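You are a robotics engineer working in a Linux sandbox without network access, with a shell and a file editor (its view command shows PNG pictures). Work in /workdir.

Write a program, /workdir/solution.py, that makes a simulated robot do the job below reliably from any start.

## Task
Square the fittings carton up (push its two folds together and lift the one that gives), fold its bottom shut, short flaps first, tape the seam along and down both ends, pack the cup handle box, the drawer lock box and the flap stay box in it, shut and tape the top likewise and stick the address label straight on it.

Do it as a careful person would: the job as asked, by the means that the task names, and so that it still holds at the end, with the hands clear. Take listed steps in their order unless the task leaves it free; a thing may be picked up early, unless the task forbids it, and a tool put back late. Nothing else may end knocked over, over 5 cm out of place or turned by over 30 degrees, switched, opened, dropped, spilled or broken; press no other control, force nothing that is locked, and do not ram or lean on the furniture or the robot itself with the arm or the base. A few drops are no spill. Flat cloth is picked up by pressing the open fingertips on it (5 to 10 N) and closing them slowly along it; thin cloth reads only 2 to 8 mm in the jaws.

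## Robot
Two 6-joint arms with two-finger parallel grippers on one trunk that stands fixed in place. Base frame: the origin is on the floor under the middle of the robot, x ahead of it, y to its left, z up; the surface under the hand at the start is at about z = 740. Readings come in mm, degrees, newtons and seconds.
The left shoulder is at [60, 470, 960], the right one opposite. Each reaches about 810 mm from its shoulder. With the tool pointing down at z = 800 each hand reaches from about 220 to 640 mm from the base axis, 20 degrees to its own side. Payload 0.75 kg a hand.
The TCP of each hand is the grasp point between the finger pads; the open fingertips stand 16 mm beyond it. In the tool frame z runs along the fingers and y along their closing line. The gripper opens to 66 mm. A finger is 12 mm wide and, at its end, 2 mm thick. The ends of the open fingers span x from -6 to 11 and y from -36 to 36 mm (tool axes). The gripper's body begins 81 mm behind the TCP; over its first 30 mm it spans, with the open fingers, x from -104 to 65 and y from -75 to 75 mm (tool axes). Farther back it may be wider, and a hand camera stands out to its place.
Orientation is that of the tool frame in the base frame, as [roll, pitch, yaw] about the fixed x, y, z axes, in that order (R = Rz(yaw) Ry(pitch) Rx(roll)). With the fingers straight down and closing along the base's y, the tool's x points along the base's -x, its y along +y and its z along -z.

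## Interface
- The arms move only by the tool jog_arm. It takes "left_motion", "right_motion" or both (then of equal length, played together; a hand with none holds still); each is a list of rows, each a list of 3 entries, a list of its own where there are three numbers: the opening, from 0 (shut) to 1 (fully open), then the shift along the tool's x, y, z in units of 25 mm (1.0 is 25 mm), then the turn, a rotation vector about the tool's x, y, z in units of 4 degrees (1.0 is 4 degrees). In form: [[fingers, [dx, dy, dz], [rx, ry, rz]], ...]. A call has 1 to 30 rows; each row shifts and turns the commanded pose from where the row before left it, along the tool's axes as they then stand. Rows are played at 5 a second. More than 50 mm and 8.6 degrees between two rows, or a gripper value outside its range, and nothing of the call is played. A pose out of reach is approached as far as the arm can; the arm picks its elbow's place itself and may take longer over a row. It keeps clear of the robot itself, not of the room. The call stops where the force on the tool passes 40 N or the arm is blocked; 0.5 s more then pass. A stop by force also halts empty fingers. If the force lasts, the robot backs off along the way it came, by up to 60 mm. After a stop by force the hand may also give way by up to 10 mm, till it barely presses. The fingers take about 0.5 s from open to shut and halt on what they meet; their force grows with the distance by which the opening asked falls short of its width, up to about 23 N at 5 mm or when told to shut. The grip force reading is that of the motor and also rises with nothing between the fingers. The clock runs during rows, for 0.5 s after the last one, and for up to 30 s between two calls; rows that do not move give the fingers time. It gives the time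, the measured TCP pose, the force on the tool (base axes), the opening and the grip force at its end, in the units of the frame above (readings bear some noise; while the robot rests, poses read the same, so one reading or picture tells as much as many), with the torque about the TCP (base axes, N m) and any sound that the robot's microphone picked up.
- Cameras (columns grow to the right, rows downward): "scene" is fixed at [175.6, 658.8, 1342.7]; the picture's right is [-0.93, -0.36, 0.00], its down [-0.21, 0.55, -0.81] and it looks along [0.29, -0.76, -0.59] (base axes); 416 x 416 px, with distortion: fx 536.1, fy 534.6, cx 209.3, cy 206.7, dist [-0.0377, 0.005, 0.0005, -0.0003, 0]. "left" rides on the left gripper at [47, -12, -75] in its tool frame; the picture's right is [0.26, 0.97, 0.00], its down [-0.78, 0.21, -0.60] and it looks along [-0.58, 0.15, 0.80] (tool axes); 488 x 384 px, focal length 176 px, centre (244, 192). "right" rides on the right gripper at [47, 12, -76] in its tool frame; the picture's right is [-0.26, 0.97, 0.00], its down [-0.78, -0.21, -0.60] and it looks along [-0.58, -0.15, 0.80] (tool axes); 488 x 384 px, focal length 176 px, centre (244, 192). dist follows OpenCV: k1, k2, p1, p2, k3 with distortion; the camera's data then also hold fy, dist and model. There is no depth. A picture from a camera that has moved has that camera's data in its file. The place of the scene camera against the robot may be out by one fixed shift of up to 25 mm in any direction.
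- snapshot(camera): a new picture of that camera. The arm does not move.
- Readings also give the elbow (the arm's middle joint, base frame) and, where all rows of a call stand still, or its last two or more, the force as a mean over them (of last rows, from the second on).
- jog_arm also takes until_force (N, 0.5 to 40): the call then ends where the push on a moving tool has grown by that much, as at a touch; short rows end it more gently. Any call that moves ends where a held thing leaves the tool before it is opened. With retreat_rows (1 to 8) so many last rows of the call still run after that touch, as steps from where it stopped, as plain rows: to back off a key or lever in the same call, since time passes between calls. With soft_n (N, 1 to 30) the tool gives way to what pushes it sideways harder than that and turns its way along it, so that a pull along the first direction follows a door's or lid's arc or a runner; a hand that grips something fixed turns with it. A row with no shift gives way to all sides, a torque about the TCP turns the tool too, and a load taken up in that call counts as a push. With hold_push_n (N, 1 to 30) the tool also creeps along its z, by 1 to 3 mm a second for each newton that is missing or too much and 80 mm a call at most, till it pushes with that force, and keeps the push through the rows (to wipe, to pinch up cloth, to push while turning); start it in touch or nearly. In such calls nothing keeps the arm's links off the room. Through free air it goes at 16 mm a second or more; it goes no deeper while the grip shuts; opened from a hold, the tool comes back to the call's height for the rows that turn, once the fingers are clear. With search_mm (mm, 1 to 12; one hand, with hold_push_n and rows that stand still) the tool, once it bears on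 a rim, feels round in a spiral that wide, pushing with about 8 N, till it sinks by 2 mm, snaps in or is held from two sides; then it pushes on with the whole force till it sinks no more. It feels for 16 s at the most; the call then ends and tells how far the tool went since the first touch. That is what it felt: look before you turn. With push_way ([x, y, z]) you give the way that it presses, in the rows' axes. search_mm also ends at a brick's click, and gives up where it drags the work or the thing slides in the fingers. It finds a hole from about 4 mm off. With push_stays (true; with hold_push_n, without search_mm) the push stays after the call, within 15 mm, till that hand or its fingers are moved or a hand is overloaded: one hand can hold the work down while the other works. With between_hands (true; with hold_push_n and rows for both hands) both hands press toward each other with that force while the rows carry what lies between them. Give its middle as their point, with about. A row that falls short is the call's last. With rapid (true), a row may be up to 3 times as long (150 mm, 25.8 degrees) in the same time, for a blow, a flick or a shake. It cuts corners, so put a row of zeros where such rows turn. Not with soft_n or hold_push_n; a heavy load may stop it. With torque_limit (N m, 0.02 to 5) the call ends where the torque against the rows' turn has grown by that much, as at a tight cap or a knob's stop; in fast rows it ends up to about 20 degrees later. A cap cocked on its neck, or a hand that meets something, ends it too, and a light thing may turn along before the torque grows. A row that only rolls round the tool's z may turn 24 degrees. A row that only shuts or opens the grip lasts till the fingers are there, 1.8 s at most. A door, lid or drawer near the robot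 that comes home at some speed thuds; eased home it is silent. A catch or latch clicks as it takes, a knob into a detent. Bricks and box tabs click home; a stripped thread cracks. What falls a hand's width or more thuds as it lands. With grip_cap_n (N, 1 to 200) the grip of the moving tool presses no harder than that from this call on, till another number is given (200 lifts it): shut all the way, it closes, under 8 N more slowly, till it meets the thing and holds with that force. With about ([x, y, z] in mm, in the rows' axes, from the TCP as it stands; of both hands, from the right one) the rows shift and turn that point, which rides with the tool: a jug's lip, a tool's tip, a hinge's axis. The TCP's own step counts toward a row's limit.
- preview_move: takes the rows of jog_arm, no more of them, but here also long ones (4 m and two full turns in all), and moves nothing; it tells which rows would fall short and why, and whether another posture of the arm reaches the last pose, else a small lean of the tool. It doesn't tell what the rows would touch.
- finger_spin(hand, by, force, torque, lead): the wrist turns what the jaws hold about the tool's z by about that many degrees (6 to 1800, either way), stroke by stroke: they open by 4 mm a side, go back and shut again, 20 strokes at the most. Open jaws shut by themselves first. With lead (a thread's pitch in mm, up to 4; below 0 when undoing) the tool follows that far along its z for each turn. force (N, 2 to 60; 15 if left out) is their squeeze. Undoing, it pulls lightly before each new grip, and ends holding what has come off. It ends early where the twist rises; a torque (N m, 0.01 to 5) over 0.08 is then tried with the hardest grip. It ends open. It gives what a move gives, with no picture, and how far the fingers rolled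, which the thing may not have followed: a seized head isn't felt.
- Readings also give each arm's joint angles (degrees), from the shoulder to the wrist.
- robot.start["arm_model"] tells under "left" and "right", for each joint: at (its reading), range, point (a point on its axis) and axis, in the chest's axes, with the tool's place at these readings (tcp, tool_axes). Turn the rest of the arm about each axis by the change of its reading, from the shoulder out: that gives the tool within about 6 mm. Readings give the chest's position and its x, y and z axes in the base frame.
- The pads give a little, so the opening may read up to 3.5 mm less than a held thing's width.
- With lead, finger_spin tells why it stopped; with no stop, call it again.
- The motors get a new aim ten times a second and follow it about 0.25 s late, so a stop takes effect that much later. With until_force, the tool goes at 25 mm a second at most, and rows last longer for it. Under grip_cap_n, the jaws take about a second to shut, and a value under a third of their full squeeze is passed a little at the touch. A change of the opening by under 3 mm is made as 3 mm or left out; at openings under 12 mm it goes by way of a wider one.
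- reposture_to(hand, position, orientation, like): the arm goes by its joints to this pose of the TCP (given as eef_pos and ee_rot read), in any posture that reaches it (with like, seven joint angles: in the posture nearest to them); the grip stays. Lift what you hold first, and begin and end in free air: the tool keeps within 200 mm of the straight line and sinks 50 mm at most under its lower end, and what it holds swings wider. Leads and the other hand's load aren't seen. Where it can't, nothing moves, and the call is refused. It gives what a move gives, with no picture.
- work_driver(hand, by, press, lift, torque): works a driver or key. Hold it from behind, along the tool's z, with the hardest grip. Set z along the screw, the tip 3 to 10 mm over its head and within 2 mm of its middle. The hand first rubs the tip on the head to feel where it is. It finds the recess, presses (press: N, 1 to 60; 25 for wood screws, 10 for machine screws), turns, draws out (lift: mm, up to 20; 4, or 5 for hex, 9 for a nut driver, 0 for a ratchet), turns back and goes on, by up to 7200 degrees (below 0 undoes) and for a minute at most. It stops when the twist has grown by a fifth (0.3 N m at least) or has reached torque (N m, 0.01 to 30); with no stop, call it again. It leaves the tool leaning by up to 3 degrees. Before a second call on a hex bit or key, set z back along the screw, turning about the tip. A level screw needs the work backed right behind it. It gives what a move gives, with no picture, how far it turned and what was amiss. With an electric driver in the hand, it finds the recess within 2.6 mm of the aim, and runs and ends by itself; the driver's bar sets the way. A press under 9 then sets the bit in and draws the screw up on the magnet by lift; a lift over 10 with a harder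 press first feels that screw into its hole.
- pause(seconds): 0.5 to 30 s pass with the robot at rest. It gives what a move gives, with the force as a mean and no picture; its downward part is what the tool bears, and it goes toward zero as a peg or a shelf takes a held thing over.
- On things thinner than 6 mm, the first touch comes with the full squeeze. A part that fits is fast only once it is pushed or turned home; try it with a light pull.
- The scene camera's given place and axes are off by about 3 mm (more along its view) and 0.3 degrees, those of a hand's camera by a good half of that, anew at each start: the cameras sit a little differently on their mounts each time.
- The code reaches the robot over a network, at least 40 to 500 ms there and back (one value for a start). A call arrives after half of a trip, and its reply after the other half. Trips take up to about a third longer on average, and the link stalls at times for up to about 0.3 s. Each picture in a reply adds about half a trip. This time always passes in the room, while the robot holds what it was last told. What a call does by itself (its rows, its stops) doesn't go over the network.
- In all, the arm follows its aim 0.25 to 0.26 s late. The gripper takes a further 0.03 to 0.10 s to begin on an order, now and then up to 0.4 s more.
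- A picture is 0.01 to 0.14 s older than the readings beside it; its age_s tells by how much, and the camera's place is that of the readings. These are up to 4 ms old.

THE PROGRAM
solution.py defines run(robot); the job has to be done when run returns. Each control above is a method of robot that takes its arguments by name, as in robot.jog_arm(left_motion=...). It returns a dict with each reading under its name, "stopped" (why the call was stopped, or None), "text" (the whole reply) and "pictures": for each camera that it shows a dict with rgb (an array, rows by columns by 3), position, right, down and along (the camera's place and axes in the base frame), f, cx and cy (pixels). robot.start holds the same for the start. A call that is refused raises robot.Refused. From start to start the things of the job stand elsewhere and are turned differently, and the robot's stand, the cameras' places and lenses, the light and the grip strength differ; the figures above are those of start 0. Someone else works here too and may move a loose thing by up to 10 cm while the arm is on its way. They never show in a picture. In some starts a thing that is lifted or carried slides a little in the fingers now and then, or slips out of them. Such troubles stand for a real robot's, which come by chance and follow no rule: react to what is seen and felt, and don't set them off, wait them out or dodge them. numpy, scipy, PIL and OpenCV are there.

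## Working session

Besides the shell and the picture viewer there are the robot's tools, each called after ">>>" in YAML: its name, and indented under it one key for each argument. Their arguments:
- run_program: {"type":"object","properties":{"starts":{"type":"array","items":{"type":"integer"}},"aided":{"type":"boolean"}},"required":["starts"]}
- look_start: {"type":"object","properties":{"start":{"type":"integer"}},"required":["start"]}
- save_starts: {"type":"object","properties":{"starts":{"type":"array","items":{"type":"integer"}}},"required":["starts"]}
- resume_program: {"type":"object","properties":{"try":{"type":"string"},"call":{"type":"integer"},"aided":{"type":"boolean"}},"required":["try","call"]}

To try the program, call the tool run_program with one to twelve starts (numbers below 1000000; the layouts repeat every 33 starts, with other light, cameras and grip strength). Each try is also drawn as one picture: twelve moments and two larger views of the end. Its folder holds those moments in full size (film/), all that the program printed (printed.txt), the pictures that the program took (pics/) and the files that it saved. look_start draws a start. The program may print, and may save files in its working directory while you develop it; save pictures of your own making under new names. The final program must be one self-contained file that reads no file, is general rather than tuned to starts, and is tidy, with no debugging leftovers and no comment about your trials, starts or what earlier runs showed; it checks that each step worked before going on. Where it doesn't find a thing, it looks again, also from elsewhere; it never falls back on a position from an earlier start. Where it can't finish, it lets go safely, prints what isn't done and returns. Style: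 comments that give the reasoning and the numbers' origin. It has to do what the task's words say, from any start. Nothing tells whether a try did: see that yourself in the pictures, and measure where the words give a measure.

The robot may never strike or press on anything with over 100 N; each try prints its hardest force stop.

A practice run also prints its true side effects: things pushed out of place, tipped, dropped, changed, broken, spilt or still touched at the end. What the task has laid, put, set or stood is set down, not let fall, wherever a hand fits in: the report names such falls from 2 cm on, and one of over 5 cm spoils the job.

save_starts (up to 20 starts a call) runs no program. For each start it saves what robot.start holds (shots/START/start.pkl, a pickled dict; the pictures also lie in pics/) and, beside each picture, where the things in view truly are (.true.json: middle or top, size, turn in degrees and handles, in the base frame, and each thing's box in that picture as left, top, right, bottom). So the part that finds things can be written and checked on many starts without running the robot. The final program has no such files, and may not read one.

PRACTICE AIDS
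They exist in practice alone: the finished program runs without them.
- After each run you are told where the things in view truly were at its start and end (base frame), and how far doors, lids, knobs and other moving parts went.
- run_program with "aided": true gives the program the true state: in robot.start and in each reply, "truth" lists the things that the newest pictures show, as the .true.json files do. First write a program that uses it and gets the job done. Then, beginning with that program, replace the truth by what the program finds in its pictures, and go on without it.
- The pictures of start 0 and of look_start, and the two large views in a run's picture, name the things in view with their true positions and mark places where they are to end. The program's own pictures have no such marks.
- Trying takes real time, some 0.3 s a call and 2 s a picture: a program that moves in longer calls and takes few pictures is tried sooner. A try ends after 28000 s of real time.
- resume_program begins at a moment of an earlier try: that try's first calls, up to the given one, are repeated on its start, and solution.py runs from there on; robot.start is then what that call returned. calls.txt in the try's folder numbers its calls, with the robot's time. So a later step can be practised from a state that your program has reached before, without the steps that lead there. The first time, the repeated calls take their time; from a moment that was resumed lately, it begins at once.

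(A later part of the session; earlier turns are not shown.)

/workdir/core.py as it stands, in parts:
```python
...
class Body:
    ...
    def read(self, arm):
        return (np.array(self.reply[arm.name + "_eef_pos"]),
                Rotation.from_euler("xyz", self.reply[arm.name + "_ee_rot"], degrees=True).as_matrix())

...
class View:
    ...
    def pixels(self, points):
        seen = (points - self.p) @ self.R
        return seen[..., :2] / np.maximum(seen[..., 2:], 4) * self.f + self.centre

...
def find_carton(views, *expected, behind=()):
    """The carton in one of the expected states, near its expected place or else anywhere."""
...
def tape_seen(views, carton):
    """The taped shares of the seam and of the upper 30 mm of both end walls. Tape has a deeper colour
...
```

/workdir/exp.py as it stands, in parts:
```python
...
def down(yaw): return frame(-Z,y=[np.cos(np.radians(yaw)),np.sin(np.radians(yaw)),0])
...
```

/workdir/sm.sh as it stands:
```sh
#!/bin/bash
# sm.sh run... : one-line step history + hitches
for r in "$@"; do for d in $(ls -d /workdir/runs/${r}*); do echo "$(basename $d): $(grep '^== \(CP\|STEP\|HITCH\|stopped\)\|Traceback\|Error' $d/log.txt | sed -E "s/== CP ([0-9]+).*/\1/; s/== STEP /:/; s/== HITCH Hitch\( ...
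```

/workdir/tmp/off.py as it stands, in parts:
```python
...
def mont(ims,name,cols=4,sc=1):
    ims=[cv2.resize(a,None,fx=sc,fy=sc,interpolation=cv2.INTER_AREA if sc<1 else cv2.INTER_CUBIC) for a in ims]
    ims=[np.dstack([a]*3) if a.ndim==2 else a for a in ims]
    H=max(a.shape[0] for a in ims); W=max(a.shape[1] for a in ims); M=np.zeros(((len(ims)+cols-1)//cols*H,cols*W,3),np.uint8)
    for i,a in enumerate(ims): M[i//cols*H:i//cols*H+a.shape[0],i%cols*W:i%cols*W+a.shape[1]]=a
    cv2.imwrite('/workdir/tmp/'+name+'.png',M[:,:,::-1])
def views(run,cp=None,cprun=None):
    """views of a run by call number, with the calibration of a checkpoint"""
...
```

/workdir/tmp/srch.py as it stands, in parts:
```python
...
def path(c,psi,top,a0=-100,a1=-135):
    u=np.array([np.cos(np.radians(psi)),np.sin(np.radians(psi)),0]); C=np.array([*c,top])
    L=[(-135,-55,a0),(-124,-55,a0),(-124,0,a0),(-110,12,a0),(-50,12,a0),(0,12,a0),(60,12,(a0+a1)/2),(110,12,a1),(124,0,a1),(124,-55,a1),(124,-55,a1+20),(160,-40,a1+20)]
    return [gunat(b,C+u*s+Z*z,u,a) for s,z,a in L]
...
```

```bash
cd /workdir; cat src/5_carton.py
```

```text
TOUCH = 746.0   # leaning fingertips touch the table at this height


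def route(script, arm):
    return [aim for plan, _ in script for aim in plan.get(arm, ())]


def shifted(script, by):
    return [({arm: [aim.moved(by.get(arm, 0)) for aim in aims] for arm, aims in plan.items()}, mm) for plan, mm in script]


class Folder(Bench):
    """Moving and folding the carton. A script is a list of (plan, mm a row): its first plan leads through
    free air to just short of the carton. Scripts depend on the carton's place alone, so they also serve to
    find a place where the hands can do them."""

    guesses = ()      # the states that the carton may be in, if it has been touched since it was last seen
    creased = False   # whether the upper short flaps have been creased
    holder = None     # the hand that must hold its short flap down

    def see(self, behind=()):
        """Looks at the carton from both ends."""
        if self.guesses:
            block = self.guesses[0].block()
            target, way = block.at(z=TABLE + max(block.height - 70, 0)), np.clip(wrap(block.yaw - 100, 180) + 100, 70, 135)
            self.views = self.look({arm: self.vantage(arm, target, way + 90 + 90 * arm.side, 40) for arm in self.arms})
            self.carton, self.guesses = find_carton(self.views, *self.guesses, behind=behind), ()
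        return self.carton

    def fits(self, script, *arms):
        return script and all(self.clear(aims) and reachable(arm, aims, 4) for arm in arms or self.arms if (aims := route(script, arm)))

    def suits(self, carton, *scripts):
        """It stands with its middle well on the table, touches nothing, and the hands can do these scripts."""
        rim = carton.block().rim()
        return (carton.x > self.near_edge + (65 if carton.lying else 80) and all(thing.distance(rim) > 8 for thing in self.obstacles())
                and all(self.fits(script(carton)) for script in scripts))

    def place_for(self, scripts, xy, yaw):
        """The place nearest to xy that suits, if possible with 8 mm to spare, which is how well the carton can be set down."""
        @cache
        def suits(dx, dy, by):
            return self.suits(self.carton.put(np.add(xy, (dx, dy)), yaw + by), *scripts)

        places = sorted(product(range(-64, 121, 8), range(-200, 161, 8), (0, 8, -8)), key=lambda place: size(np.multiply(place, (1, 1, 8))))
        for spare, (dx, dy, by) in product((8, 0), places):
            if all(suits(dx + a * spare, dy + b * spare, by) for a, b in ((0, 0), (1, 0), (-1, 0), (0, 1), (0, -1))):
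                return self.carton.put(np.add(xy, (dx, dy)), yaw + by)
        raise Hitch("there is no room to work on the carton")

    def in_place(self, scripts, xy, yaw):
        """Whether the carton lies well for these scripts. If not, it is moved towards a place where it does."""
        carton = self.carton
        if abs(wrap(carton.yaw - yaw)) < 12 and self.suits(carton, *scripts):
            return True
        shut = bool(carton.long_left + carton.long_right > 20)
        goal = self.place_for(scripts + [lambda there: self.sliding(there, there)] * shut, xy, carton.yaw + wrap(yaw - carton.yaw))
        if carton.shear < 60:
            self.drag_carton(goal)
        elif carton.lying:
            self.work(self.carrying(carton, goal, (90, 90) if carton.lower_shut else (-90, -90), (0, 0), 25 * Z), goal)
        elif shut:
            self.slide(goal)
        else:
            self.work(self.towing(carton, goal), goal)
        return False

    def begin(self, script, *outcomes):
        """Goes to the beginning of a script and makes sure that the carton is still there."""
        plan = script[0][0]
        self.rest(*(arm for arm in self.arms if arm not in plan))
        self.guesses = (self.carton,)
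        self.body.enter({arm: route(script, arm) for arm in plan})
        self.approach(plan)
        demand(still_there(self.pictures(*plan), self.carton), "the carton has been moved")
        self.guesses = *outcomes, self.carton

    def perform(self, script, **options):
        for plan, mm in script:
            self.move(plan, mm, 5, **options)

    def work(self, script, *outcomes):
        self.begin(script, *outcomes)
        self.perform(script[1:])

    # ---- moving it

    def drag_carton(self, goal):
        """The flat carton is drawn by its top. Two hands turn it by 50 degrees at a time;
        if the left one can't reach, the right one fetches it."""
        carton, by = self.carton, np.clip(goal.yaw - self.carton.yaw, -50, 50)
        top, goal = TABLE + 10, goal._replace(yaw=carton.yaw + by)
        middles = {share: carton.towards(goal, share).middle for share in np.linspace(0, 1, 5)}
        routes = {arm: self.pressing(arm, [middle + 100 * arm.side * heading(90 + by * (share - 0.5)) for share, middle in middles.items()],
                                     top, tilts=(30, 45, 55, 15)) for arm in self.arms}
        if not all(routes.values()):
            routes, goal = {self.right: self.pressing(self.right, middles.values(), top)}, goal._replace(yaw=carton.yaw)
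            demand(routes[self.right], "the carton is out of reach")
        self.begin([({arm: [aims[0].moved(Z * 90)] for arm, aims in routes.items()}, 35)], goal)
        self.drag(routes, 5)

    def sliding(self, carton, goal):
        """With its long flaps folded it has no handle: the fingers stand astride two opposite corners."""
        def corner(arm, share, out=0, up=0):
            there, (tilt, camera_up) = carton.towards(goal, share), leans[arm]
            reach = (there.u * LONG + diagonal * SHORT * heading(there.yaw - there.shear)) * arm.side / 2
            return Aim(there.middle + reach + unit(reach) * (out - 11) + Z * (up - 10), lean(-unit(reach), tilt, camera_up), 30)

        for diagonal in (1, -1):
            options = {arm: product((40, 25, 55), (False, True)) for arm in self.arms}
            leans = {arm: next(options[arm]) for arm in self.arms}
            while all(leans.values()):
                script = [(self.both(corner, (0, 22, 130), (0, 22)), 30), (self.both(corner, (0,)), 8),
                          (self.both(corner, *zip(np.linspace(0, 1, 7)[1:])), 12), (self.both(corner, (1, 22)), 12),
                          (self.both(corner, (1, 22, 130)), 35)]
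                unfit = [arm for arm in self.arms if not self.fits(script, arm)]
                if not unfit:
                    return script
                leans.update({arm: next(options[arm], None) for arm in unfit})
        return None

    def slide(self, goal):
        """In one go, or else to a stage from which the hands can take it on by its other corners."""
        stages = [self.carton.towards(goal._replace(x=goal.x + out / share), share) for out in (0, 15, 30) for share in (1, 0.6, 0.3, 0.05)]
        scripts = [(stage, script) for stage in stages if self.suits(stage) and (script := self.sliding(self.carton, stage))]
        demand(scripts, "the carton's corners are out of reach")
        stage, script = next(((stage, script) for stage, script in scripts if self.sliding(stage, goal)), scripts[0])
        self.work(script, stage)

    def towing(self, carton, goal):
        """The right hand pinches the near long flap. That turns an open carton without shearing it."""
        def pinch(share, up, gap):
            there = carton.towards(goal, share)
            return Aim(there.top - there.n * 77 + Z * (42 + up), lean(there.u, tilt), gap)

        for tilt in (0, 15, 30):
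            script = [({self.right: [pinch(*station) for station in stations]}, mm) for stations, mm in (
                ([(0, 75, 40), (0, 45, 40)], 35), ([(0, 0, 40)], 15), ([(0, 0, 0)] * 3, 15),
                ([(share, 0.5, 0) for share in np.linspace(0, 1, 7)[1:]], 15), ([(1, 0, 33)] * 3, 15), ([(1, 70, 33)], 30))]
            if self.fits(script):
                break
        return script

    def carrying(self, carton, goal, rolls, lifts, hold):
        """The open fingertips of both hands clamp the short walls, `hold` off their middle, and carry the carton
        or roll it about the line between them, just clear of the table. The hands come in `lifts` off the level;
        from about 15 degrees on they hold far less well."""
        corners = np.concatenate(carton.parts()) - carton.middle - hold
        end = goal.middle + turn(Z, goal.yaw - carton.yaw) @ turn(carton.u, rolls[1] - rolls[0]) @ hold

        def clamp(arm, share, up, apart, force=0):
            roll, lift = (a + (b - a) * share for a, b in (rolls, lifts))
            u, lowest = carton.towards(goal, share).u, (corners @ turn(carton.u, roll - rolls[0])[2]).min()
            p = point((carton.middle + hold) * (1 - share) + end * share, TABLE - lowest + up)
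            return Aim(p + u * arm.side * apart, turn(u, roll) @ lean(-u * arm.side, 90 - lift), JAWS, -u * arm.side * force)

        return [(self.both(clamp, (0, 80, 150), (0, 0, 135)), 35),
                (self.both(clamp, (0, 0, 116), (0, 0, 112, 15)), 8),
                (self.both(clamp, *((share, 12, 112, 15) for share in np.linspace(0, 1, 7))), 12),
                (self.both(clamp, (1, 0, 112, 15)), 6),
                (self.both(clamp, (1, 0, 112), (1, 0, 140)), 10),
                (self.both(clamp, (1, 110, 170)), 35)]

    def rolled(self, carton):
        """A quarter turn: the tube onto its top flaps, and once its bottom is taped, back and over onto that."""
        if carton.lying:
            return carton._replace(lying=0, shear=90, yaw=90)
        return Carton(carton.x, carton.y, 90, lying=1, lower_shut=1)

    def rolling(self, carton, goal=None):
        """Fingertips spread along the 150 mm of the walls hold the open tube square; across them, it would fold up.
        When it lies it is held high, for the fingers' rail then stands on end."""
        hold = carton.lying * (25 * Z + 20 * carton.lower_shut * carton.n)
        first = -90 if carton.lying and not carton.lower_shut else 90
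        return self.carrying(carton, goal or self.rolled(carton), (first, 0), (0, 12), hold)

    def roll(self):
        if self.in_place([self.rolling], (320, -165), 90):
            carton, rolled = self.carton, self.rolled(self.carton)
            # As it is stood up, it is also taken as far as can be towards the middle, where the flaps are folded.
            goals = [rolled.put((max(315, self.near_edge + 92), y), 90) for y in np.arange(-40, carton.y, -20) if carton.lying]
            goal = next((goal for goal in goals if self.suits(goal) and self.fits(self.rolling(carton, goal))), rolled)
            self.work(self.rolling(carton, goal), goal)

    # ---- squaring it

    def squaring(self, carton):
        """The left fingertips hold one fold on the table, the right ones push against the other and lift it.
        The creases spring back by 45 degrees, so the walls are bent on to their stop at 135: the hands keep
        squeezing the two folds together while the carton rocks up on the fold between them."""
        u, first = carton.u, max(carton.shear - 5, 0)
        held = point(carton, TOUCH + 1.5) + u * (112 + 75 * cos(carton.shear))
        pivot = point(held - u * 222, 744)

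        def press(arm, angle, inwards, up=0):
            if arm is self.left:
                return Aim(held - u * min(inwards if angle == first else 10, 10) + Z * up, lean(-u, 48), JAWS)
            return Aim(pivot + Z * (max(151 * sin(angle), 3.5) + up) + u * (inwards - 151 * cos(angle)), lean(u, 40), JAWS)

        def squeeze(arm, angle, rocked, lift, inwards=3, up=0):
            wall, foot = Z * sin(angle - rocked) - u * cos(angle - rocked), pivot - 12 * u - Z
            folds = foot + 222 * (u * cos(rocked) + Z * sin(rocked)) + 7 * wall, foot + 150 * wall
            along = unit(folds[1] - folds[0]) * inwards
            if arm is self.left:
                R = lean(-u, 90 - lift)
                return Aim(folds[0] + along + 6 * R[:, 0] + Z * up, R, JAWS)
            return Aim(folds[1] - along + Z * up / 3, lean(u, 40 + 0.7 * rocked), JAWS)

        lifting = ((10, 20), (20, 20), (30, 20), (40, 15), (50, 5), (70, 0), (85, 0), (97, 0))
        return [(self.both(press, (first, -14, 120), (first, -14, 25)), 35),
                (self.both(press, (first, -14)), 8),
                (self.both(press, (first, 10)), 5),
                (self.both(press, *(station for station in lifting if station[0] > first)), 8),
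                (self.both(squeeze, (104, 6, 33), (112, 12, 22), (122, 17, 12), (132, 21, 6), (137, 22, 5, 8)), 7),
                (self.both(squeeze, (125, 15, 14), (112, 7, 28), (100, 1, 38), (90, 0, 40, 0), (84, 0, 40, -10)), 7),
                (self.both(squeeze, (84, 0, 40, -55, 150)), 35)]

    def square(self):
        def opened(carton, shear=83):
            return carton.put(point(carton, 0) + carton.u * (75 * (cos(carton.shear) - cos(shear)) - 12), carton.yaw)._replace(shear=shear)

        if self.in_place([self.squaring, lambda carton: self.rolling(opened(carton))], (325, -230), 90):
            script = self.squaring(self.carton)
            self.begin(script, opened(self.carton), opened(self.carton, 35))
            if self.carton.shear < 15:
                # The folds are only 7 mm thick, so the fingertips feel for the table.
                # Then they keep just off it: leaning as they do, they would dig in.
                self.bear({arm: aims[0] for arm, aims in script[1][0].items()}, 3)
                script = shifted(script, {arm: Z * (self.body.pose(arm)[0][2] - TOUCH) for arm in self.arms})
                self.approach({arm: [aims[0].moved(Z * 8), aims[0].moved(Z)] for arm, aims in script[1][0].items()}, mm=5)
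            self.perform(script[2:] if self.carton.shear < 15 else script[1:])

    def truing(self, carton):
        """Fingers astride the two sharp corners of the standing tube push these together, 12 degrees past square."""
        def corner(arm, off, out=0, up=0):
            diagonal = carton.u * (LONG + SHORT * sin(off)) + carton.n * SHORT * cos(off) * (1 if carton.shear < 90 else -1)
            way = unit(diagonal) * arm.side
            return Aim(carton.middle + way * (size(diagonal) / 2 - 10 + out) + Z * (28 + up), lean(-way, 62), 30)

        off = abs(carton.shear - 90)
        return [(self.both(corner, (off, 50, 90), (off, 35)), 35),
                (self.both(corner, (off,), (-12,), (0, 10)), 6),
                (self.both(corner, (0, 35), (0, 60, 100)), 30)]

    def true_up(self):
        if self.in_place([self.truing], (345, -150), 120 if self.carton.shear < 90 else 60):
            self.work(self.truing(self.carton), self.carton._replace(shear=90))

    # ---- folding the flaps

    def folding_short(self, carton):
        """Each hand's inner finger folds a short flap in. A flap springs back to about half the angle that it was
        bent to, so the jaws then straddle the wall and pinch the flap against it: from 165 degrees it ends level."""
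        def straddle(arm, out, up, gap=56, tilt=0, push=np.zeros(2)):
            way = carton.u * arm.side
            R = turn(np.cross(Z, way), tilt)
            return Aim(carton.middle + way * out + Z * (HINGE_SHORT + up) + R @ way * gap / 2, R @ lean(carton.n, 0), gap,
                       -way * push[0] - Z * push[1])

        def fold(arm, angle):
            far, face = 50 - angle / 8, np.array([cos(angle), sin(angle)])
            return straddle(arm, *(111 - far * sin(angle), far * cos(angle)) + 4 * face, 56, 18 - angle / 7, 3 * face)

        return [(self.both(straddle, (160, 110, 56, 18), (140, 55, 56, 18)), 35),
                (self.both(straddle, (121, 50, 56, 18)), 10),
                (self.both(fold, *zip(range(15, 91, 15))), 10),
                (self.both(straddle, (71, -10), (71, -33)), 8),
                (self.both(straddle, (86, -33, 30), *[(99, -33, 14)] * 3), 4),
                (self.both(straddle, (71, -33), (71, -33), (71, 37), (100, 110, 56, 20)), 10)]

    def fold_short_flaps(self):
        if self.in_place([self.folding_short], (325, -60), 90):
            script = self.folding_short(self.carton)
            self.begin(script, self.carton._replace(short=88))
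            self.perform(script[1:-1])
            # A box in its way keeps a flap from being creased far enough: then the jaws stay wider.
            widest = max(self.arms, key=self.body.gap)
            self.holder = widest if self.body.gap(widest) > 18 else None
            self.perform(script[-1:])
            self.creased = True

    def folding_long(self, carton):
        """Both long flaps at once, so that the pushes cancel: they take 7 N each, and the carton weighs about 1 N.
        But a short flap that stands over 8 degrees high jams them. Then one hand holds that flap level, and the
        carton with it, while the other folds a long flap over it and holds that for the second one."""
        holder, other = self.holder, self.arms[self.holder is self.left]

        def on_flap(arm, angle, force, far, off=4):
            out = carton.n * arm.side
            way, face = Z * cos(angle) - out * sin(angle), out * cos(angle) + Z * sin(angle)
            return Aim(carton.middle + Z * HINGE_LONG + out * 77 + way * far + face * (off + angle / 30), lean(-Y * arm.side, 45), 0, -face * force)

        def fold(arms, *stations):
            return {arm: [on_flap(arm, *station) for station in stations] for arm in arms}

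        def folding(*arms):
            return [(fold(arms, (angle, 7.5 * min(angle / 12, 1), 64 - angle / 10)), 6) for angle in (0, 10, 18, 27, 38, 50, 63, 77, 90)]

        def hold(*stations):
            return {holder: [Aim(carton.middle + (80 * carton.u + 25 * carton.n) * holder.side + Z * (HINGE_SHORT + 2 + up),
                                 lean(-carton.u * holder.side, 25), 0, -force * Z) for up, force in stations]}

        ready = (0, 0, 125, 30), (0, 0, 62, 30)
        leaving = fold(self.arms, (90, 5, 55), (75, 4, 55), (60, 2, 55), (40, 0, 55, 8), (30, 0, 70, 40)), 10
        if not holder:
            return [(fold(self.arms, *ready), 35), *folding(*self.arms), leaving]
        return [(hold((110, 0), (45, 0)) | fold([other], *ready), 35), (hold((15, 0), (0, 18)), 6),
                *folding(other), (fold([other], (90, 18, 55)), 6),
                (hold((0, 0), (110, 0)), 20), (fold([holder], *ready), 35), *folding(holder), leaving]

    def fold_long_flaps(self):
        """The carton is first turned to where it will be taped, for with these flaps folded it is harder to move."""
        if self.in_place([self.folding_long, self.taping], (355, -115), 135):
            script, n, extra = self.folding_long(self.carton), self.carton.n, 0.0
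            self.begin(script, self.carton._replace(long_left=47, long_right=47))
            for plan, mm in script[1:]:
                self.move({arm: [aim._replace(push=aim.push - n * extra * (arm is self.left) * (aim.push @ n < -1)) for aim in aims]
                           for arm, aims in plan.items()}, mm)
                # The left arm is pushed across its first joint, which is soft: it adds 0.14 N for each mm that it trails.
                extra += 0.14 * self.body.lag(self.left) @ n * (self.left.aim.push @ n < -1)
                self.creased = abs(self.body.force(self.right) @ n) < 18
                demand(self.creased, "the long flaps jam on the short ones")
```

```bash
cd /workdir; cat src/7_run.py
```

```text
# The short flaps swing down to 55 from the carton's middle, so two boxes lie side by side within that, and the
# third on top of them. For each: how far along the carton it is lowered and where it is then pushed to, how far
# across it the fingertips are, the height of what it rests on, and the hand's tilt, which lifts its housing
# over the long flap. The box is let go with its lower end on the floor.
PACKING = {"red": (27, 27, 32, 747, 25), "blue": (-30, -19, 32, 747, 25), "green": (0, 0, 15, 787, 8)}


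class Job(Taper):
    taped = labelled = False
    centrings = 0

    def __init__(self, robot):
        super().__init__(robot)
        self.boxes, self.carton = {}, None

    def stowing(self, carton, colour):
        box, (first, last, across, floor, tilt) = self.boxes[colour], PACKING[colour]
        height = floor + (box.length / 2 + OFF_MIDDLE) * sin(tilt) + (box.height - DEPTH) * cos(tilt)

        def at(along, up=0, gap=0):   # rolled so that the fingers' rail stays between the short flaps
            R = turn(carton.n, (along - last) / 4) @ lean(carton.n, 25 if up > 100 else tilt)
            return Aim(point(carton.middle + along * carton.u + across * carton.n, height + up), R, gap)

        above, free = at(first, 985 - height), box.width + 8
        return [({self.left: aims}, mm) for aims, mm in (
            ([Aim(above.p + 220 * carton.u, lean(heading(-40), 0), 0), above], 30), ([at(first, 45)], 15), ([at(first, 8)], 6),
            ([at(first, 2), at(last), at(last)], 4), ([at(last, 0, free)] * 3, 6), ([at(last, 985 - height, free)], 20))]

    def look_inside(self, colour):
        """The box, if it is in the carton. Both short flaps show from above, which places the carton best along its length."""
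        carton, arm = self.carton, self.left
        self.rest(self.right)
        self.rise(arm, 944)
        views = self.look({arm: self.vantage(arm, carton.middle, bearing(carton.n), 5, 150)})
        self.carton = carton.put(carton.middle + carton.u * ((find_carton(views, carton).middle - carton.middle) @ carton.u), carton.yaw)
        with suppress(Hitch):
            box = find_box(views, colour, self.screen, floor=PACKING[colour][3])
            return box if carton.block().distance(box.at()) == 0 else None

    def stow(self, colour):
        arm = self.left
        self.rest(arm)
        self.locate(colour)
        if not self.packing_grips(colour, self.boxes[colour]):
            self.park(colour)
        box, script = self.boxes[colour], self.stowing(self.carton, colour)
        self.take(colour, min(self.packing_grips(colour, box), key=lambda way: abs(wrap(box.yaw + way + 20))), OFF_MIDDLE)
        grip, (outside, above), self.guesses = arm.aim, script[0][0][arm], (self.carton,)
        try:
            self.move({arm: [grip.moved(Z * 90), outside, above]}, 30, holding=box.width)
            self.body.trim(arm)
            tips, axes = self.body.pose(arm)
            held = tips + (CORNERS * (box.length + 20, box.width, box.height) + (OFF_MIDDLE, 0, box.height / 2 - DEPTH)) @ axes.T
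            demand(still_there(self.pictures(arm), self.carton, [held]), "the carton has been moved")
            for plan, mm in script[1:3]:
                self.move(plan, mm, holding=box.width)
                self.settle(arm)
        except Hitch:
            if self.body.gap(arm) > box.width - 9:
                self.rise(arm, 985)
                self.move({arm: [outside, grip.moved(Z * 90), grip.moved(Z * 15)]}, 25)
                self.move({arm: grip}, 5)
            raise
        self.perform(script[3:])

    def centre(self, box):
        """The top box has 8 mm to spare from either short flap: it is gripped again and moved to the middle."""
        arm, carton = self.left, self.carton
        way = heading(carton.yaw - 90 + wrap(box.yaw - carton.yaw + 90, 180))
        grip = Aim(box.at(z=765 + box.height) + way * (22 - (box.at() - carton.middle) @ carton.n), lean(way, 15), JAWS)
        goal = Aim(point(carton.middle + 22 * carton.n, grip.p[2]), lean(carton.n, 15), 0)
        self.guesses = (carton,)
        self.approach({arm: [grip.moved(Z * 140), grip.moved(Z * 30)]}, mm=15)
        self.move({arm: grip}, 8)
        self.grip(arm)
        self.move({arm: [grip.moved(Z * 6).opened(0), goal.moved(Z * 6)]}, 4)
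        self.settle(arm)
        self.move({arm: [goal, *[goal.opened(JAWS)] * 3]}, 4)
        self.move({arm: goal.moved(Z * 140).opened(JAWS)}, 20)

    def pack(self):
        colour = next(iter(self.boxes))
        if self.in_place([*(partial(self.stowing, colour=other) for other in self.boxes), self.folding_short], (305, -20), 90):
            box, carton = self.look_inside(colour), self.carton
            if not box:
                self.stow(colour)
            elif colour == "green" and 3.5 < abs((box.at() - carton.middle) @ carton.u) < 25 and self.centrings < 3:
                self.centrings += 1
                self.centre(box)
            else:
                del self.boxes[colour]

    def peeling(self, pitch, side):
        way = heading(self.feeder.yaw)
        end = self.feeder.at(-83, 0, 815)
        return [({self.left: [pinch(end + along * way + up * Z, way, tilt, gap, side) for along, up, tilt, gap in stations]}, mm) for stations, mm in (
            ([(-60, 70, pitch + 10, 26), (-25, 10, pitch, 26)], 35), ([(-10, 0, pitch, 26), (14, -1, pitch, 26)], 8),
            ([(14, -1, pitch, 0)] * 4, 8), ([(-15, 5, pitch, 0)], 5), ([(-50, 50, pitch, 0), (-70, 130, 30, 0)], 8))]

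    def labelling(self, carton, side):
        way = -carton.u
        end = carton.top + 33 * carton.n + 57 * way

        def lay(angle, up=0, gap=0, back=0):
            return pinch(end - way * (100 * cos(angle) + back) + Z * (100 * sin(angle) + up), way, 50, gap, side)

        def dab(along, up, force=0, gap=0):
            return Aim(end - along * way + up * Z, lean(heading(carton.yaw - 35), 35), gap, -force * Z)

        return [({self.left: [lay(60, 50), lay(60, 30)], self.right: [dab(-70, 90), dab(-50, 60)]}, 35),
                ({self.left: [lay(angle) for angle in (60, 48, 30, 15, 7)]}, 6),
                ({self.right: [dab(15, 28), dab(15, 12), dab(15, 2)]}, 10),
                ({self.left: [lay(7, 0, 13)] * 3 + [lay(7, 2, 13, 35)]}, 4),
                ({self.left: [lay(7, 80, 13, 90)]}, 30),
                # Pressed down point by point, for rubbing would drag the carton along.
                ({self.right: [dab(*station, gap) for gap, alongs in ((0, (15, 45, 75, 105)), (40, range(96, 17, -13))) for along in alongs
                               for station in ((along, 12, 0), (along, 3, 6), (along, 3, 6), (along, 12, 0))]}, 10),
                ({self.right: [dab(0, 90)]}, 30)]

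    def peels(self):
        """The pitches and sides from which the left hand can take the label, and the room that it needs for each."""
        routes = {(pitch, side): route(self.peeling(pitch, side), self.left) for pitch in (20, 27, 35, 42) for side in (1, -1)}
        return {way: hand(aims) for room in (15, 3) for way, aims in routes.items()
                if reachable(self.left, aims, room) and PLATE.distance(hand(aims)) > 4}

    def see_feeder(self):
        arm, feeder = self.left, self.feeder
        self.rest(*self.arms)
        views = self.look({arm: self.vantage(arm, feeder.at(-40, 0, 815), feeder.yaw, 15, 150)})
        self.feeder = find_feeder(views, (feeder.x - 110, feeder.x + 110), (feeder.y - 110, feeder.y + 110))
        return label_on_feeder(views[0], self.feeder)

    def peel(self, pitch, side):
        arm, script = self.left, self.peeling(pitch, side)
        self.body.enter({arm: route(script, arm)})
        self.approach(script[0][0])
        demand(label_on_feeder(*self.pictures(arm), self.feeder), "the label feeder has been moved")
        self.perform(script[1:])

    def stick(self, side):
        for _ in range(3):
            script = self.labelling(self.carton, side)
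            self.body.enter({arm: route(script, arm) for arm in self.arms})
            self.approach(script[0][0])
            views = self.pictures(*self.arms)
            held = self.left.aim.p + (CORNERS * (100, 70, 130) + 55 * Z) @ self.left.aim.R.T
            if still_there(views, self.carton, [held]):
                break
            self.carton = find_carton(views, self.carton, behind=[held])
        self.guesses = (self.carton,)
        self.perform(script[1:2])
        *above, touch = script[2][0][self.right]
        self.approach({self.right: above}, mm=10)
        self.perform(shifted(script[3:], {self.right: Z * self.bear({self.right: touch}, 4)[self.right]}))

    def label(self):
        if not self.see_feeder():
            raise Failure("the address label is lost")
        peels = self.peels()

        def way_past(carton):
            return next((way for way, swept in peels.items() if carton.block().distance(swept) > 8
                         and self.fits(self.labelling(carton, way[1]))), None)

        if way_past(self.carton) or self.in_place([lambda carton: way_past(carton) and self.labelling(carton, way_past(carton)[1])], (340, -150), 120):
            pitch, side = way_past(self.carton)
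            self.peel(pitch, side)
            self.stick(side)
            carton = self.see(behind=[self.carton.top + CORNERS * (170, 130, 2) @ turn(Z, self.carton.yaw).T])
            skew = label_skew(self.views, carton)
            if abs(skew) > 5:
                print(f"The label is {abs(skew):.0f} degrees off straight.")
            self.labelled = True

    def put_gun_back(self):
        self.rest(*self.arms)
        self.shift_gun(self.gun_home)
        self.rest(self.right)

    def next_step(self):
        """What the carton, as it is seen, needs next."""
        carton = self.see()
        if carton.lying:
            self.taped = self.creased = False
            return self.square if carton.shear < 70 else self.roll
        if carton.lower_shut and self.boxes:
            return self.pack
        if carton.short < 45 or not self.creased:
            return self.true_up if abs(carton.shear - 90) > 7 else self.fold_short_flaps
        if min(carton.long_left, carton.long_right) < 20:
            return self.fold_long_flaps
        if not self.taped:
            return self.tape
        if not carton.lower_shut:
            return self.roll
        return None if self.labelled else self.label

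    def undone(self):
        if not (self.carton and self.carton.lower_shut):
            yield "squaring, shutting and taping the carton's bottom"
        yield from (f"packing the {BOX_NAMES[colour]}" for colour in self.boxes or (() if self.carton else BOXES))
        if not (self.carton and self.carton.lower_shut and self.taped):
            yield "shutting and taping the top"
        yield "putting the tape gun back" if self.labelled else "the label"

    def prepare(self):
        self.attempt(self.survey)
        self.clear_the_way()
        if self.gun.y > STAND.y + 20:
            self.rest(*self.arms)
            self.attempt(self.shift_gun, STAND)
        self.rest(*self.arms)
        self.guesses = (self.carton,)

    def finish(self):
        for _ in range(60):
            step = self.attempt(self.next_step)
            if not step:
                return self.attempt(self.put_gun_back)
            try:
                step()
            except Hitch as hitch:
                print(f"{step.__name__.replace('_', ' ')}: {hitch}")
                self.withdraw()
        raise Hitch("too many steps have gone wrong")


def pinch(p, way, pitch, gap, side):
    """The fingers point along `way` and down by the pitch, one above the other."""
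    return Aim(p, frame(way * cos(pitch) - Z * sin(pitch), side * np.cross(Z, way)), gap)


def run(robot):
    job = Job(robot)
    try:
        job.prepare()
        job.finish()
    except (Hitch, Failure) as trouble:
        job.withdraw()
        print(f"Stopped, for {trouble}. Not done: {', '.join(job.undone())}.")
```

```bash
cd /workdir; for r in 134 135 136; do echo == $r; grep -n -A17 "^#.* l \[.* 9[0-9][0-9]\] .*F\[.* \(1[5-9]\|2[0-9]\)\.\?\] o6" runs/081_start$r/log.txt | sed 's/  */ /g; s/\[ /[/g; s/\. / /g; s/\.\]/]/g; s/ o66//g' | cut -c1-100 | head -0; done; python3 - <<'E'
import re
for r in ('134','135','136'):
    L=open(f'/workdir/runs/081_start{r}/log.txt').read().split('\n')
    idx=[i for i,l in enumerate(L) if 'find_grasp' in l and i+3<len(L) and any('still_there' in x for x in L[i:i+5])]
    for i in idx[:2]:
        print('==',r,i)
        for l in L[i:i+36]:
            l=re.sub(r' +',' ',l).replace('[ ','[').replace('. ',' ').replace('.]',']')
            if l.startswith('#'): l=re.sub(r' t\d+','',l)
            print(l[:90])
            if l.startswith('== ') : break
        break
E
```

```text
== 134
== 135
== 136
== 134 206
 find_grasp [40.9 0 -10.6] [0 -6 0] agree 0.97 handle [470 -240 1093] true [473.0, -240.0,
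#218 r [477 -233 1057] e[2 -2 4] F[-2 -1 -5] o22
#219 r [477 -233 1057] e[2 -2 4] F[-3 -1 -5] o22
 still_there 1.0 agree 0.98 [3.3 0.1 0.4]
#221 l [296 -62 930] e[0 4 -7] F[-1 2 16] o65
#222 r [465 -221 1057] e[-4 2 -4] F[7 -3 -4] o22
#223 r [463 -218 1057] e[-4 2 -5] F[7 -2 -3] o23
#224 r [460 -215 1057] e[-2 -2 -5] F[8 -2 -4] o23
 heard rip
#225 r [460 -215 1107] e[-2 -2 -6] F[5 -3 -6] o23
 heard rip
#226 r [454 -209 1127] e[-2 -2 -4] F[3 1 4] o22
#227 r [454 -209 1123] e[0 -1 0] F[1 0 7] o22
 heard rip, rip
#228 r [396 -149 1123] e[4 -3 0] F[2 0 6] o22
#229 l [375 -69 945] e[2 1 1] F[-2 3 -1] o0
#230 l [375 -69 924] e[0 -1 1] F[2 -2 19] o0
 heard rip, rip, rip
#231 r [206 47 1066] e[-3 2 -9] F[1 -6 -1] o22
#232 r [206 47 1058] e[-2 2 -3] F[-1 2 5] o22
#233 r [206 47 1055] e[-1 1 -2] F[-2 0 5] o23
#234 r [206 47 1052] e[-1 1 0] F[-2 0 5] o23
 heard rip
#235 r [175 79 1032] e[8 -6 -4] F[-2 4 -3] o22
#236 r [182 72 1032] e[4 -4 -3] F[-4 10 -3] o22
 heard rip
#237 r [186 68 1032] e[3 -4 -5] F[-4 11 -4] o23
#238 r [189 64 1032] e[0 -1 -5] F[-4 12 -3] o23
#239 r [189 64 993] e[1 0 -3] F[-4 4 -3] o23
#240 r [248 3 1041] e[-12 12 6] F[-7 10 4] o23
 heard snap
#241 r [514 -272 1147] e[1 -3 1] F[-3 0 -7] o22
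#242 l [382 -6 1010] e[0 1 0] F[4 -3 -1] o0
 find_grasp [40 0 -12.6] [0 -9.9 0 ] agree 0.95 handle [504 -284 1188] true [510.0, -283.0
#245 r [474 -630 961] e[1 -3 0] F[-4 1 -6] o22
 STOP stopped in row 22 (right hand): the force on the tool passed its limit at 40 N (the 
== 135 216
 find_grasp [39.6 0 -9.5] [-0 -2.4 -0 ] agree 0.97 handle [460 -237 1093] true [453.0, -23
#229 r [466 -235 1058] e[0 0 0] F[1 0 -6] o22
#230 r [466 -235 1058] e[1 1 0] F[1 0 -6] o22
 still_there 1.0 agree 0.97 [-0.2 1.4 0.5]
#232 l [287 -61 930] e[-1 2 -6] F[-2 2 16] o65
#233 r [455 -223 1058] e[-2 -1 -1] F[7 -2 -2] o22
 heard rip
#234 r [455 -223 1108] e[-3 1 -2] F[3 -3 -6] o22
#235 r [453 -221 1108] e[-2 -1 -2] F[5 -3 -6] o22
 heard rip
#236 r [447 -215 1128] e[-1 -3 -3] F[2 0 5] o22
#237 r [447 -215 1125] e[0 -3 0] F[3 0 7] o22
 heard rip, rip
#238 r [386 -151 1125] e[0 -3 0] F[2 1 4] o22
#239 l [366 -69 945] e[1 2 0] F[-3 4 1] o0
#240 l [366 -69 924] e[0 0 1] F[2 -1 18] o0
 heard rip, rip, rip, rip
#241 r [196 48 1068] e[0 -1 -6] F[0 -5 1] o22
#242 r [196 48 1063] e[0 -2 0] F[-2 2 6] o22
 heard rip
#243 r [166 80 1043] e[5 -6 -6] F[-3 0 -4] o22
 heard rip
#244 r [171 74 1043] e[2 -5 -5] F[-5 11 -4] o22
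#245 r [175 71 1043] e[1 -3 -5] F[-4 10 -3] o22
#246 r [176 69 1043] e[1 -3 -5] F[-6 11 -3] o23
#247 r [178 67 1043] e[1 -2 -5] F[-5 10 -4] o23
 heard rip
#248 r [178 67 1004] e[1 -2 -4] F[-4 5 -2] o23
#249 r [179 66 1004] e[-1 -1 -8] F[-5 8 -3] o23
#250 r [238 4 1052] e[-9 8 8] F[-6 10 4] o23
 heard snap
#251 r [503 -273 1158] e[2 -4 2] F[-3 0 -6] o22
#252 l [374 -7 1010] e[1 2 -1] F[2 -3 -1] o0
 find_grasp [33.4 0 -15.6] [-0 -10.1 -0 ] agree 0.93 handle [488 -290 1191] true [488.0, -
#255 r [490 -631 966] e[1 -3 2] F[-4 1 -5] o22
 STOP stopped in row 22 (right hand): the force on the tool passed its limit at 40 N (the 
== 136 203
 find_grasp [39.5 0 -9.1] [0 -2.4 -0 ] agree 0.97 handle [469 -234 1092] true [458.0, -243
#214 r [477 -229 1059] e[2 -1 3] F[0 0 -6] o22
#215 r [477 -229 1059] e[2 0 4] F[-1 0 -6] o22
 still_there 1.0 agree 0.98 [0.2 -1.2 -0.5]
#217 l [290 -63 930] e[-1 6 -7] F[-2 3 17] o65
#218 r [465 -218 1059] e[-3 1 -6] F[6 -3 -4] o22
#219 r [462 -215 1059] e[-2 -1 -6] F[7 -3 -3] o22
 heard rip
#220 r [462 -215 1109] e[-5 3 -7] F[5 -3 -8] o22
#221 r [458 -212 1109] e[-2 0 -6] F[7 -2 -4] o23
 heard rip
#222 r [453 -206 1129] e[3 0 -2] F[3 0 8] o22
#223 r [453 -206 1127] e[3 0 0] F[3 1 8] o22
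 heard rip, rip
#224 r [392 -149 1127] e[3 -1 0] F[3 1 8] o22
#225 l [370 -67 945] e[1 0 3] F[-2 3 0] o0
#226 l [370 -67 924] e[1 0 1] F[1 0 17] o0
 heard rip, rip, rip
#227 r [194 41 1070] e[-3 -1 -13] F[2 -5 1] o22
#228 r [194 41 1056] e[-1 -1 -2] F[0 2 7] o23
#229 r [194 41 1054] e[0 -1 0] F[0 1 9] o23
 heard rip, rip
#230 r [162 72 1034] e[23 -18 19] F[-2 2 7] o23
 heard rip
#231 r [183 51 1034] e[24 -21 19] F[-1 5 4] o23
 heard rip
#232 r [206 30 1034] e[22 -23 19] F[-1 6 4] o23
 heard rip
#233 r [229 8 1034] e[22 -21 19] F[-1 6 3] o23
 heard rip
#234 r [251 -13 1034] e[20 -22 19] F[-2 5 3] o23
#235 r [251 -13 995] e[29 -28 34] F[0 2 8] o26
#236 r [280 -41 995] e[23 -28 29] F[0 5 5] o27
 heard snap
#237 r [306 -66 995] e[20 -30 19] F[0 4 2] o27
#238 r [331 -90 995] e[16 -30 14] F[1 3 1] o24
```

```bash
cd /workdir; cat tmp/tp.py; cat tmp/off.py; ./sm.sh 081 | cut -c1-900
```

```text
import sys; sys.path.insert(0,'/workdir/tmp')
from off import *
run=sys.argv[1]; cp=sys.argv[2]; job,V=views(run,cp); c=job.carton
ims=[]
for n in sorted(V)[-2:] if len(sys.argv)<4 else map(int,sys.argv[3:]):
    v=V[n]
    s=np.arange(-200,200,.5); a=np.arange(-80,80,.5)
    along=np.clip(s,-113,113); down=np.abs(s-along)
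    g=c.top+along[None,:,None]*c.u-down[None,:,None]*Z+a[:,None,None]*c.n
    px=v.pixels(g).astype(np.float32)
    im=cv2.remap(v.rgb,px,None,cv2.INTER_CUBIC); im[160,::6]=255; im[::6,[174,626]]=255; ims.append(im)
mont(ims,'a',1)
"""offline helpers"""
import sys; sys.path.insert(0,'/workdir')
import dev, core, numpy as np, cv2, time, pickle, glob, json
from core import *
class Stub:
    def __init__(s,start): s.start=start
def replay(run,upto=10**9):
    """body, list of (n,view,truth)"""
    L=dev.load(run); b=Body(Stub(L[0][3])); out=[]; T={}
    for n,name,k,r in L:
        if n>upto: break
        for t in r.get('truth') or []: T[t['name']]=t
        if 'left_eef_pos' in r: b.reply=r
        for cam,pic in (r.get('pictures') or {}).items():
            if cam!='scene':
                a=b.left if cam=='left' else b.right
                v=View(pic,a,b); v.n=n; v.truth=dict(T); v.fresh={t['name']:t for t in r.get('truth') or []}; out.append(v)
    return b,out
def mont(ims,name,cols=4,sc=1):
    ims=[cv2.resize(a,None,fx=sc,fy=sc,interpolation=cv2.INTER_AREA if sc<1 else cv2.INTER_CUBIC) for a in ims]
    ims=[np.dstack([a]*3) if a.ndim==2 else a for a in ims]
    H=max(a.shape[0] for a in ims); W=max(a.shape[1] for a in ims); M=np.zeros(((len(ims)+cols-1)//cols*H,cols*W,3),np.uint8)
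    for i,a in enumerate(ims): M[i//cols*H:i//cols*H+a.shape[0],i%cols*W:i%cols*W+a.shape[1]]=a
    cv2.imwrite('/workdir/tmp/'+name+'.png',M[:,:,::-1])
def views(run,cp=None,cprun=None):
    """views of a run by call number, with the calibration of a checkpoint"""
    fs=sorted(glob.glob(f'/workdir/runs/{cprun or run}*/cp/{cp or "*"}.pkl')); job=pickle.load(open(fs[0],'rb')); b=job.body; out={}; T={}
    for n,name,k,r in dev.load(run):
        for t in r.get('truth') or []: T[t['name']]=t
        if 'left_eef_pos' in r: b.reply=r
        if name=='snapshot':
            cam=k['camera']
            if cam!='scene':
                v=View(r['pictures'][cam],b.left if cam=='left' else b.right,b); v.truth=dict(T); out[n]=v
    return job,out
def over(v,parts,covers=(),col=(0,255,0),a=None):
    a=v.rgb.copy() if a is None else a; cv2.drawContours(a,cv2.findContours(v.outline(parts,covers),cv2.RETR_LIST,cv2.CHAIN_APPROX_NONE)[0],-1,col,1); return a
def lay(l): return ((np.clip(l,-1,1)+1)*127).astype(np.uint8)
081_start133: 124:square 138:square 163:roll 176:short 190:long 202:long 219:tape  !!'stopped in row 22 (right hand): the force on the tool passed its limit at 42 N (the readings are from after the stop 290:tape 301:tape  !!'stopped in row 22 (right hand): the force on the tool passed its limit at 42 N (the readings are from after the stop 366:tape 377:tape  !!'stopped in row 22 (right hand): the force on the tool passed its limit at 53 N (the readings are from after the stop 443:tape  !!'the carton has been moved'  458:tape 469:tape  !!'stopped in row 22 (right hand): the force on the tool passed its limit at 40 N (the readings are from after the stop == stopped 
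081_start134: 88:square 102:square 129:roll  !!'reposture_to was refused: it found no way there; nothing moved'  140:roll 153:short 170:long 182:long 199:tape  !!'stopped in row 22 (right hand): the force on the tool passed its limit at 40 N (the readings are from after the stop 253:tape 264:tape 275:tape 286:tape 297:tape 308:tape 319:tape 330:tape 341:tape 352:tape 363:tape 374:tape 385:tape 396:tape 407:tape 418:tape 429:tape 440:tape 451:tape 462:tape 473:tape 484:tape 495:tape 506:tape 517:tape 528:tape 539:tape 550:tape 561:tape 572:tape 583:tape 594:tape 605:tape 616:tape 627:tape 638:tape 649:tape 660:tape 671:tape 682:tape 693:tape 704:tape 715:tape 726:tape 737:tape 748:tape 759:tape 770:tape 781:tape 792:tape 803:tape 814:tape  !!'too many steps have gone wrong'  
081_start135: 81:square 99:square 113:square 128:square 154:roll 167:short 181:long 193:long 210:tape  !!'stopped in row 22 (right hand): the force on the tool passed its limit at 40 N (the readings are from after the stop 263:tape 274:tape 285:tape 337:roll 345:roll 356:roll 369:roll 381:pack 394:pack 422:pack 428:pack 456:pack 462:pack 487:pack 493:short 502:long 514:long 531:tape 586:tape 594:tape 605:tape 616:tape 627:tape 638:tape 649:tape 660:tape 671:tape 682:tape 693:tape 704:tape 715:tape 726:tape 737:tape 748:tape 759:tape 770:tape 781:tape 792:tape 803:tape 814:tape 825:tape 836:tape 847:tape 858:tape 869:tape 880:tape 891:tape 902:tape 913:tape 924:tape 935:tape  !!'too many steps have gone wrong'  
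081_start136:  !!'there is nothing under the fingertips'  95:square 111:square 138:roll 151:short 166:long 178:long 195:tape  !!"the right hand can't reach [ 673. -417. 1150.]"  256:tape  !!'the thing has left the fingers'  275:tape  !!'stopped in row 23 (right hand): the force on the tool passed its limit at 51 N (the readings are from after the stop 307:tape 318:tape 329:tape 340:tape 351:tape 362:tape 373:tape 384:tape 395:tape 406:tape 417:tape 428:tape 439:tape 450:tape 461:tape 472:tape 483:tape 494:tape 505:tape 516:tape 527:tape 538:tape 549:tape 560:tape 571:tape 582:tape 593:tape 604:tape 615:tape 626:tape 637:tape 648:tape 659:tape 670:tape 681:tape 692:tape 703:tape 714:tape 725:tape 736:tape 747:tape 758:tape 769:tape 780:tape 791:tape 802:tape 813:tape 824:tape 835:tape 846:tape 857:tape  !!'too many steps have gone wrong'  == stopped 
```

```bash
cd /workdir/tmp; cat > tp2.py <<'E'
import sys; sys.path.insert(0,'/workdir/tmp')
from off import *
# tp2.py run:cp ... : rectified tape pictures from the two looks after a checkpoint
ims=[]
for a in sys.argv[1:]:
    run,cp=a.split(':'); cp=int(cp); job,V=views(run,cp)
    ns=[n for n in sorted(V) if n>cp][:2] if job.guesses else [n for n in sorted(V) if n<=cp][-2:]
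    vs=[V[n] for n in ns]; c=find_carton(vs,*job.guesses) if job.guesses else job.carton
    print(a,ns,np.round(c[:3]),np.round(tape_seen(vs,c),2))
    for v in vs:
        s=np.arange(-200,200,.7); b=np.arange(-60,60,.7)
        along=np.clip(s,-113,113); down=np.abs(s-along)
        g=c.top+along[None,:,None]*c.u-down[None,:,None]*Z+b[:,None,None]*c.n
        im=cv2.remap(v.rgb,v.pixels(g).astype(np.float32),None,cv2.INTER_CUBIC); im[86,::6]=255; im[::6,[124,447]]=255; ims.append(im)
mont(ims,'a',2)
E
python3 tp2.py 081_start134:253 081_start135:263 081_start135:337 081_start135:586 081_start136:307 081_start133:290 2>&1 | grep -v "^ "
```

```text
081_start134:253 [255, 256] [ 357. -121.  134.] [1.  0.5 1. ]
081_start135:263 [265, 266] [ 347. -123.  134.] [1. 1. 1.]
081_start135:337 [336, 337] [ 359. -152.  133.] [1.  1.  0.9]
081_start135:586 [585, 586] [ 354. -122.  135.] [1. 1. 0.]
081_start136:307 [309, 310] [ 339. -107.  137.] [1. 1. 0.]
081_start133:290 [292, 293] [311. -61. 149.] [0.1 1.  0. ]
```

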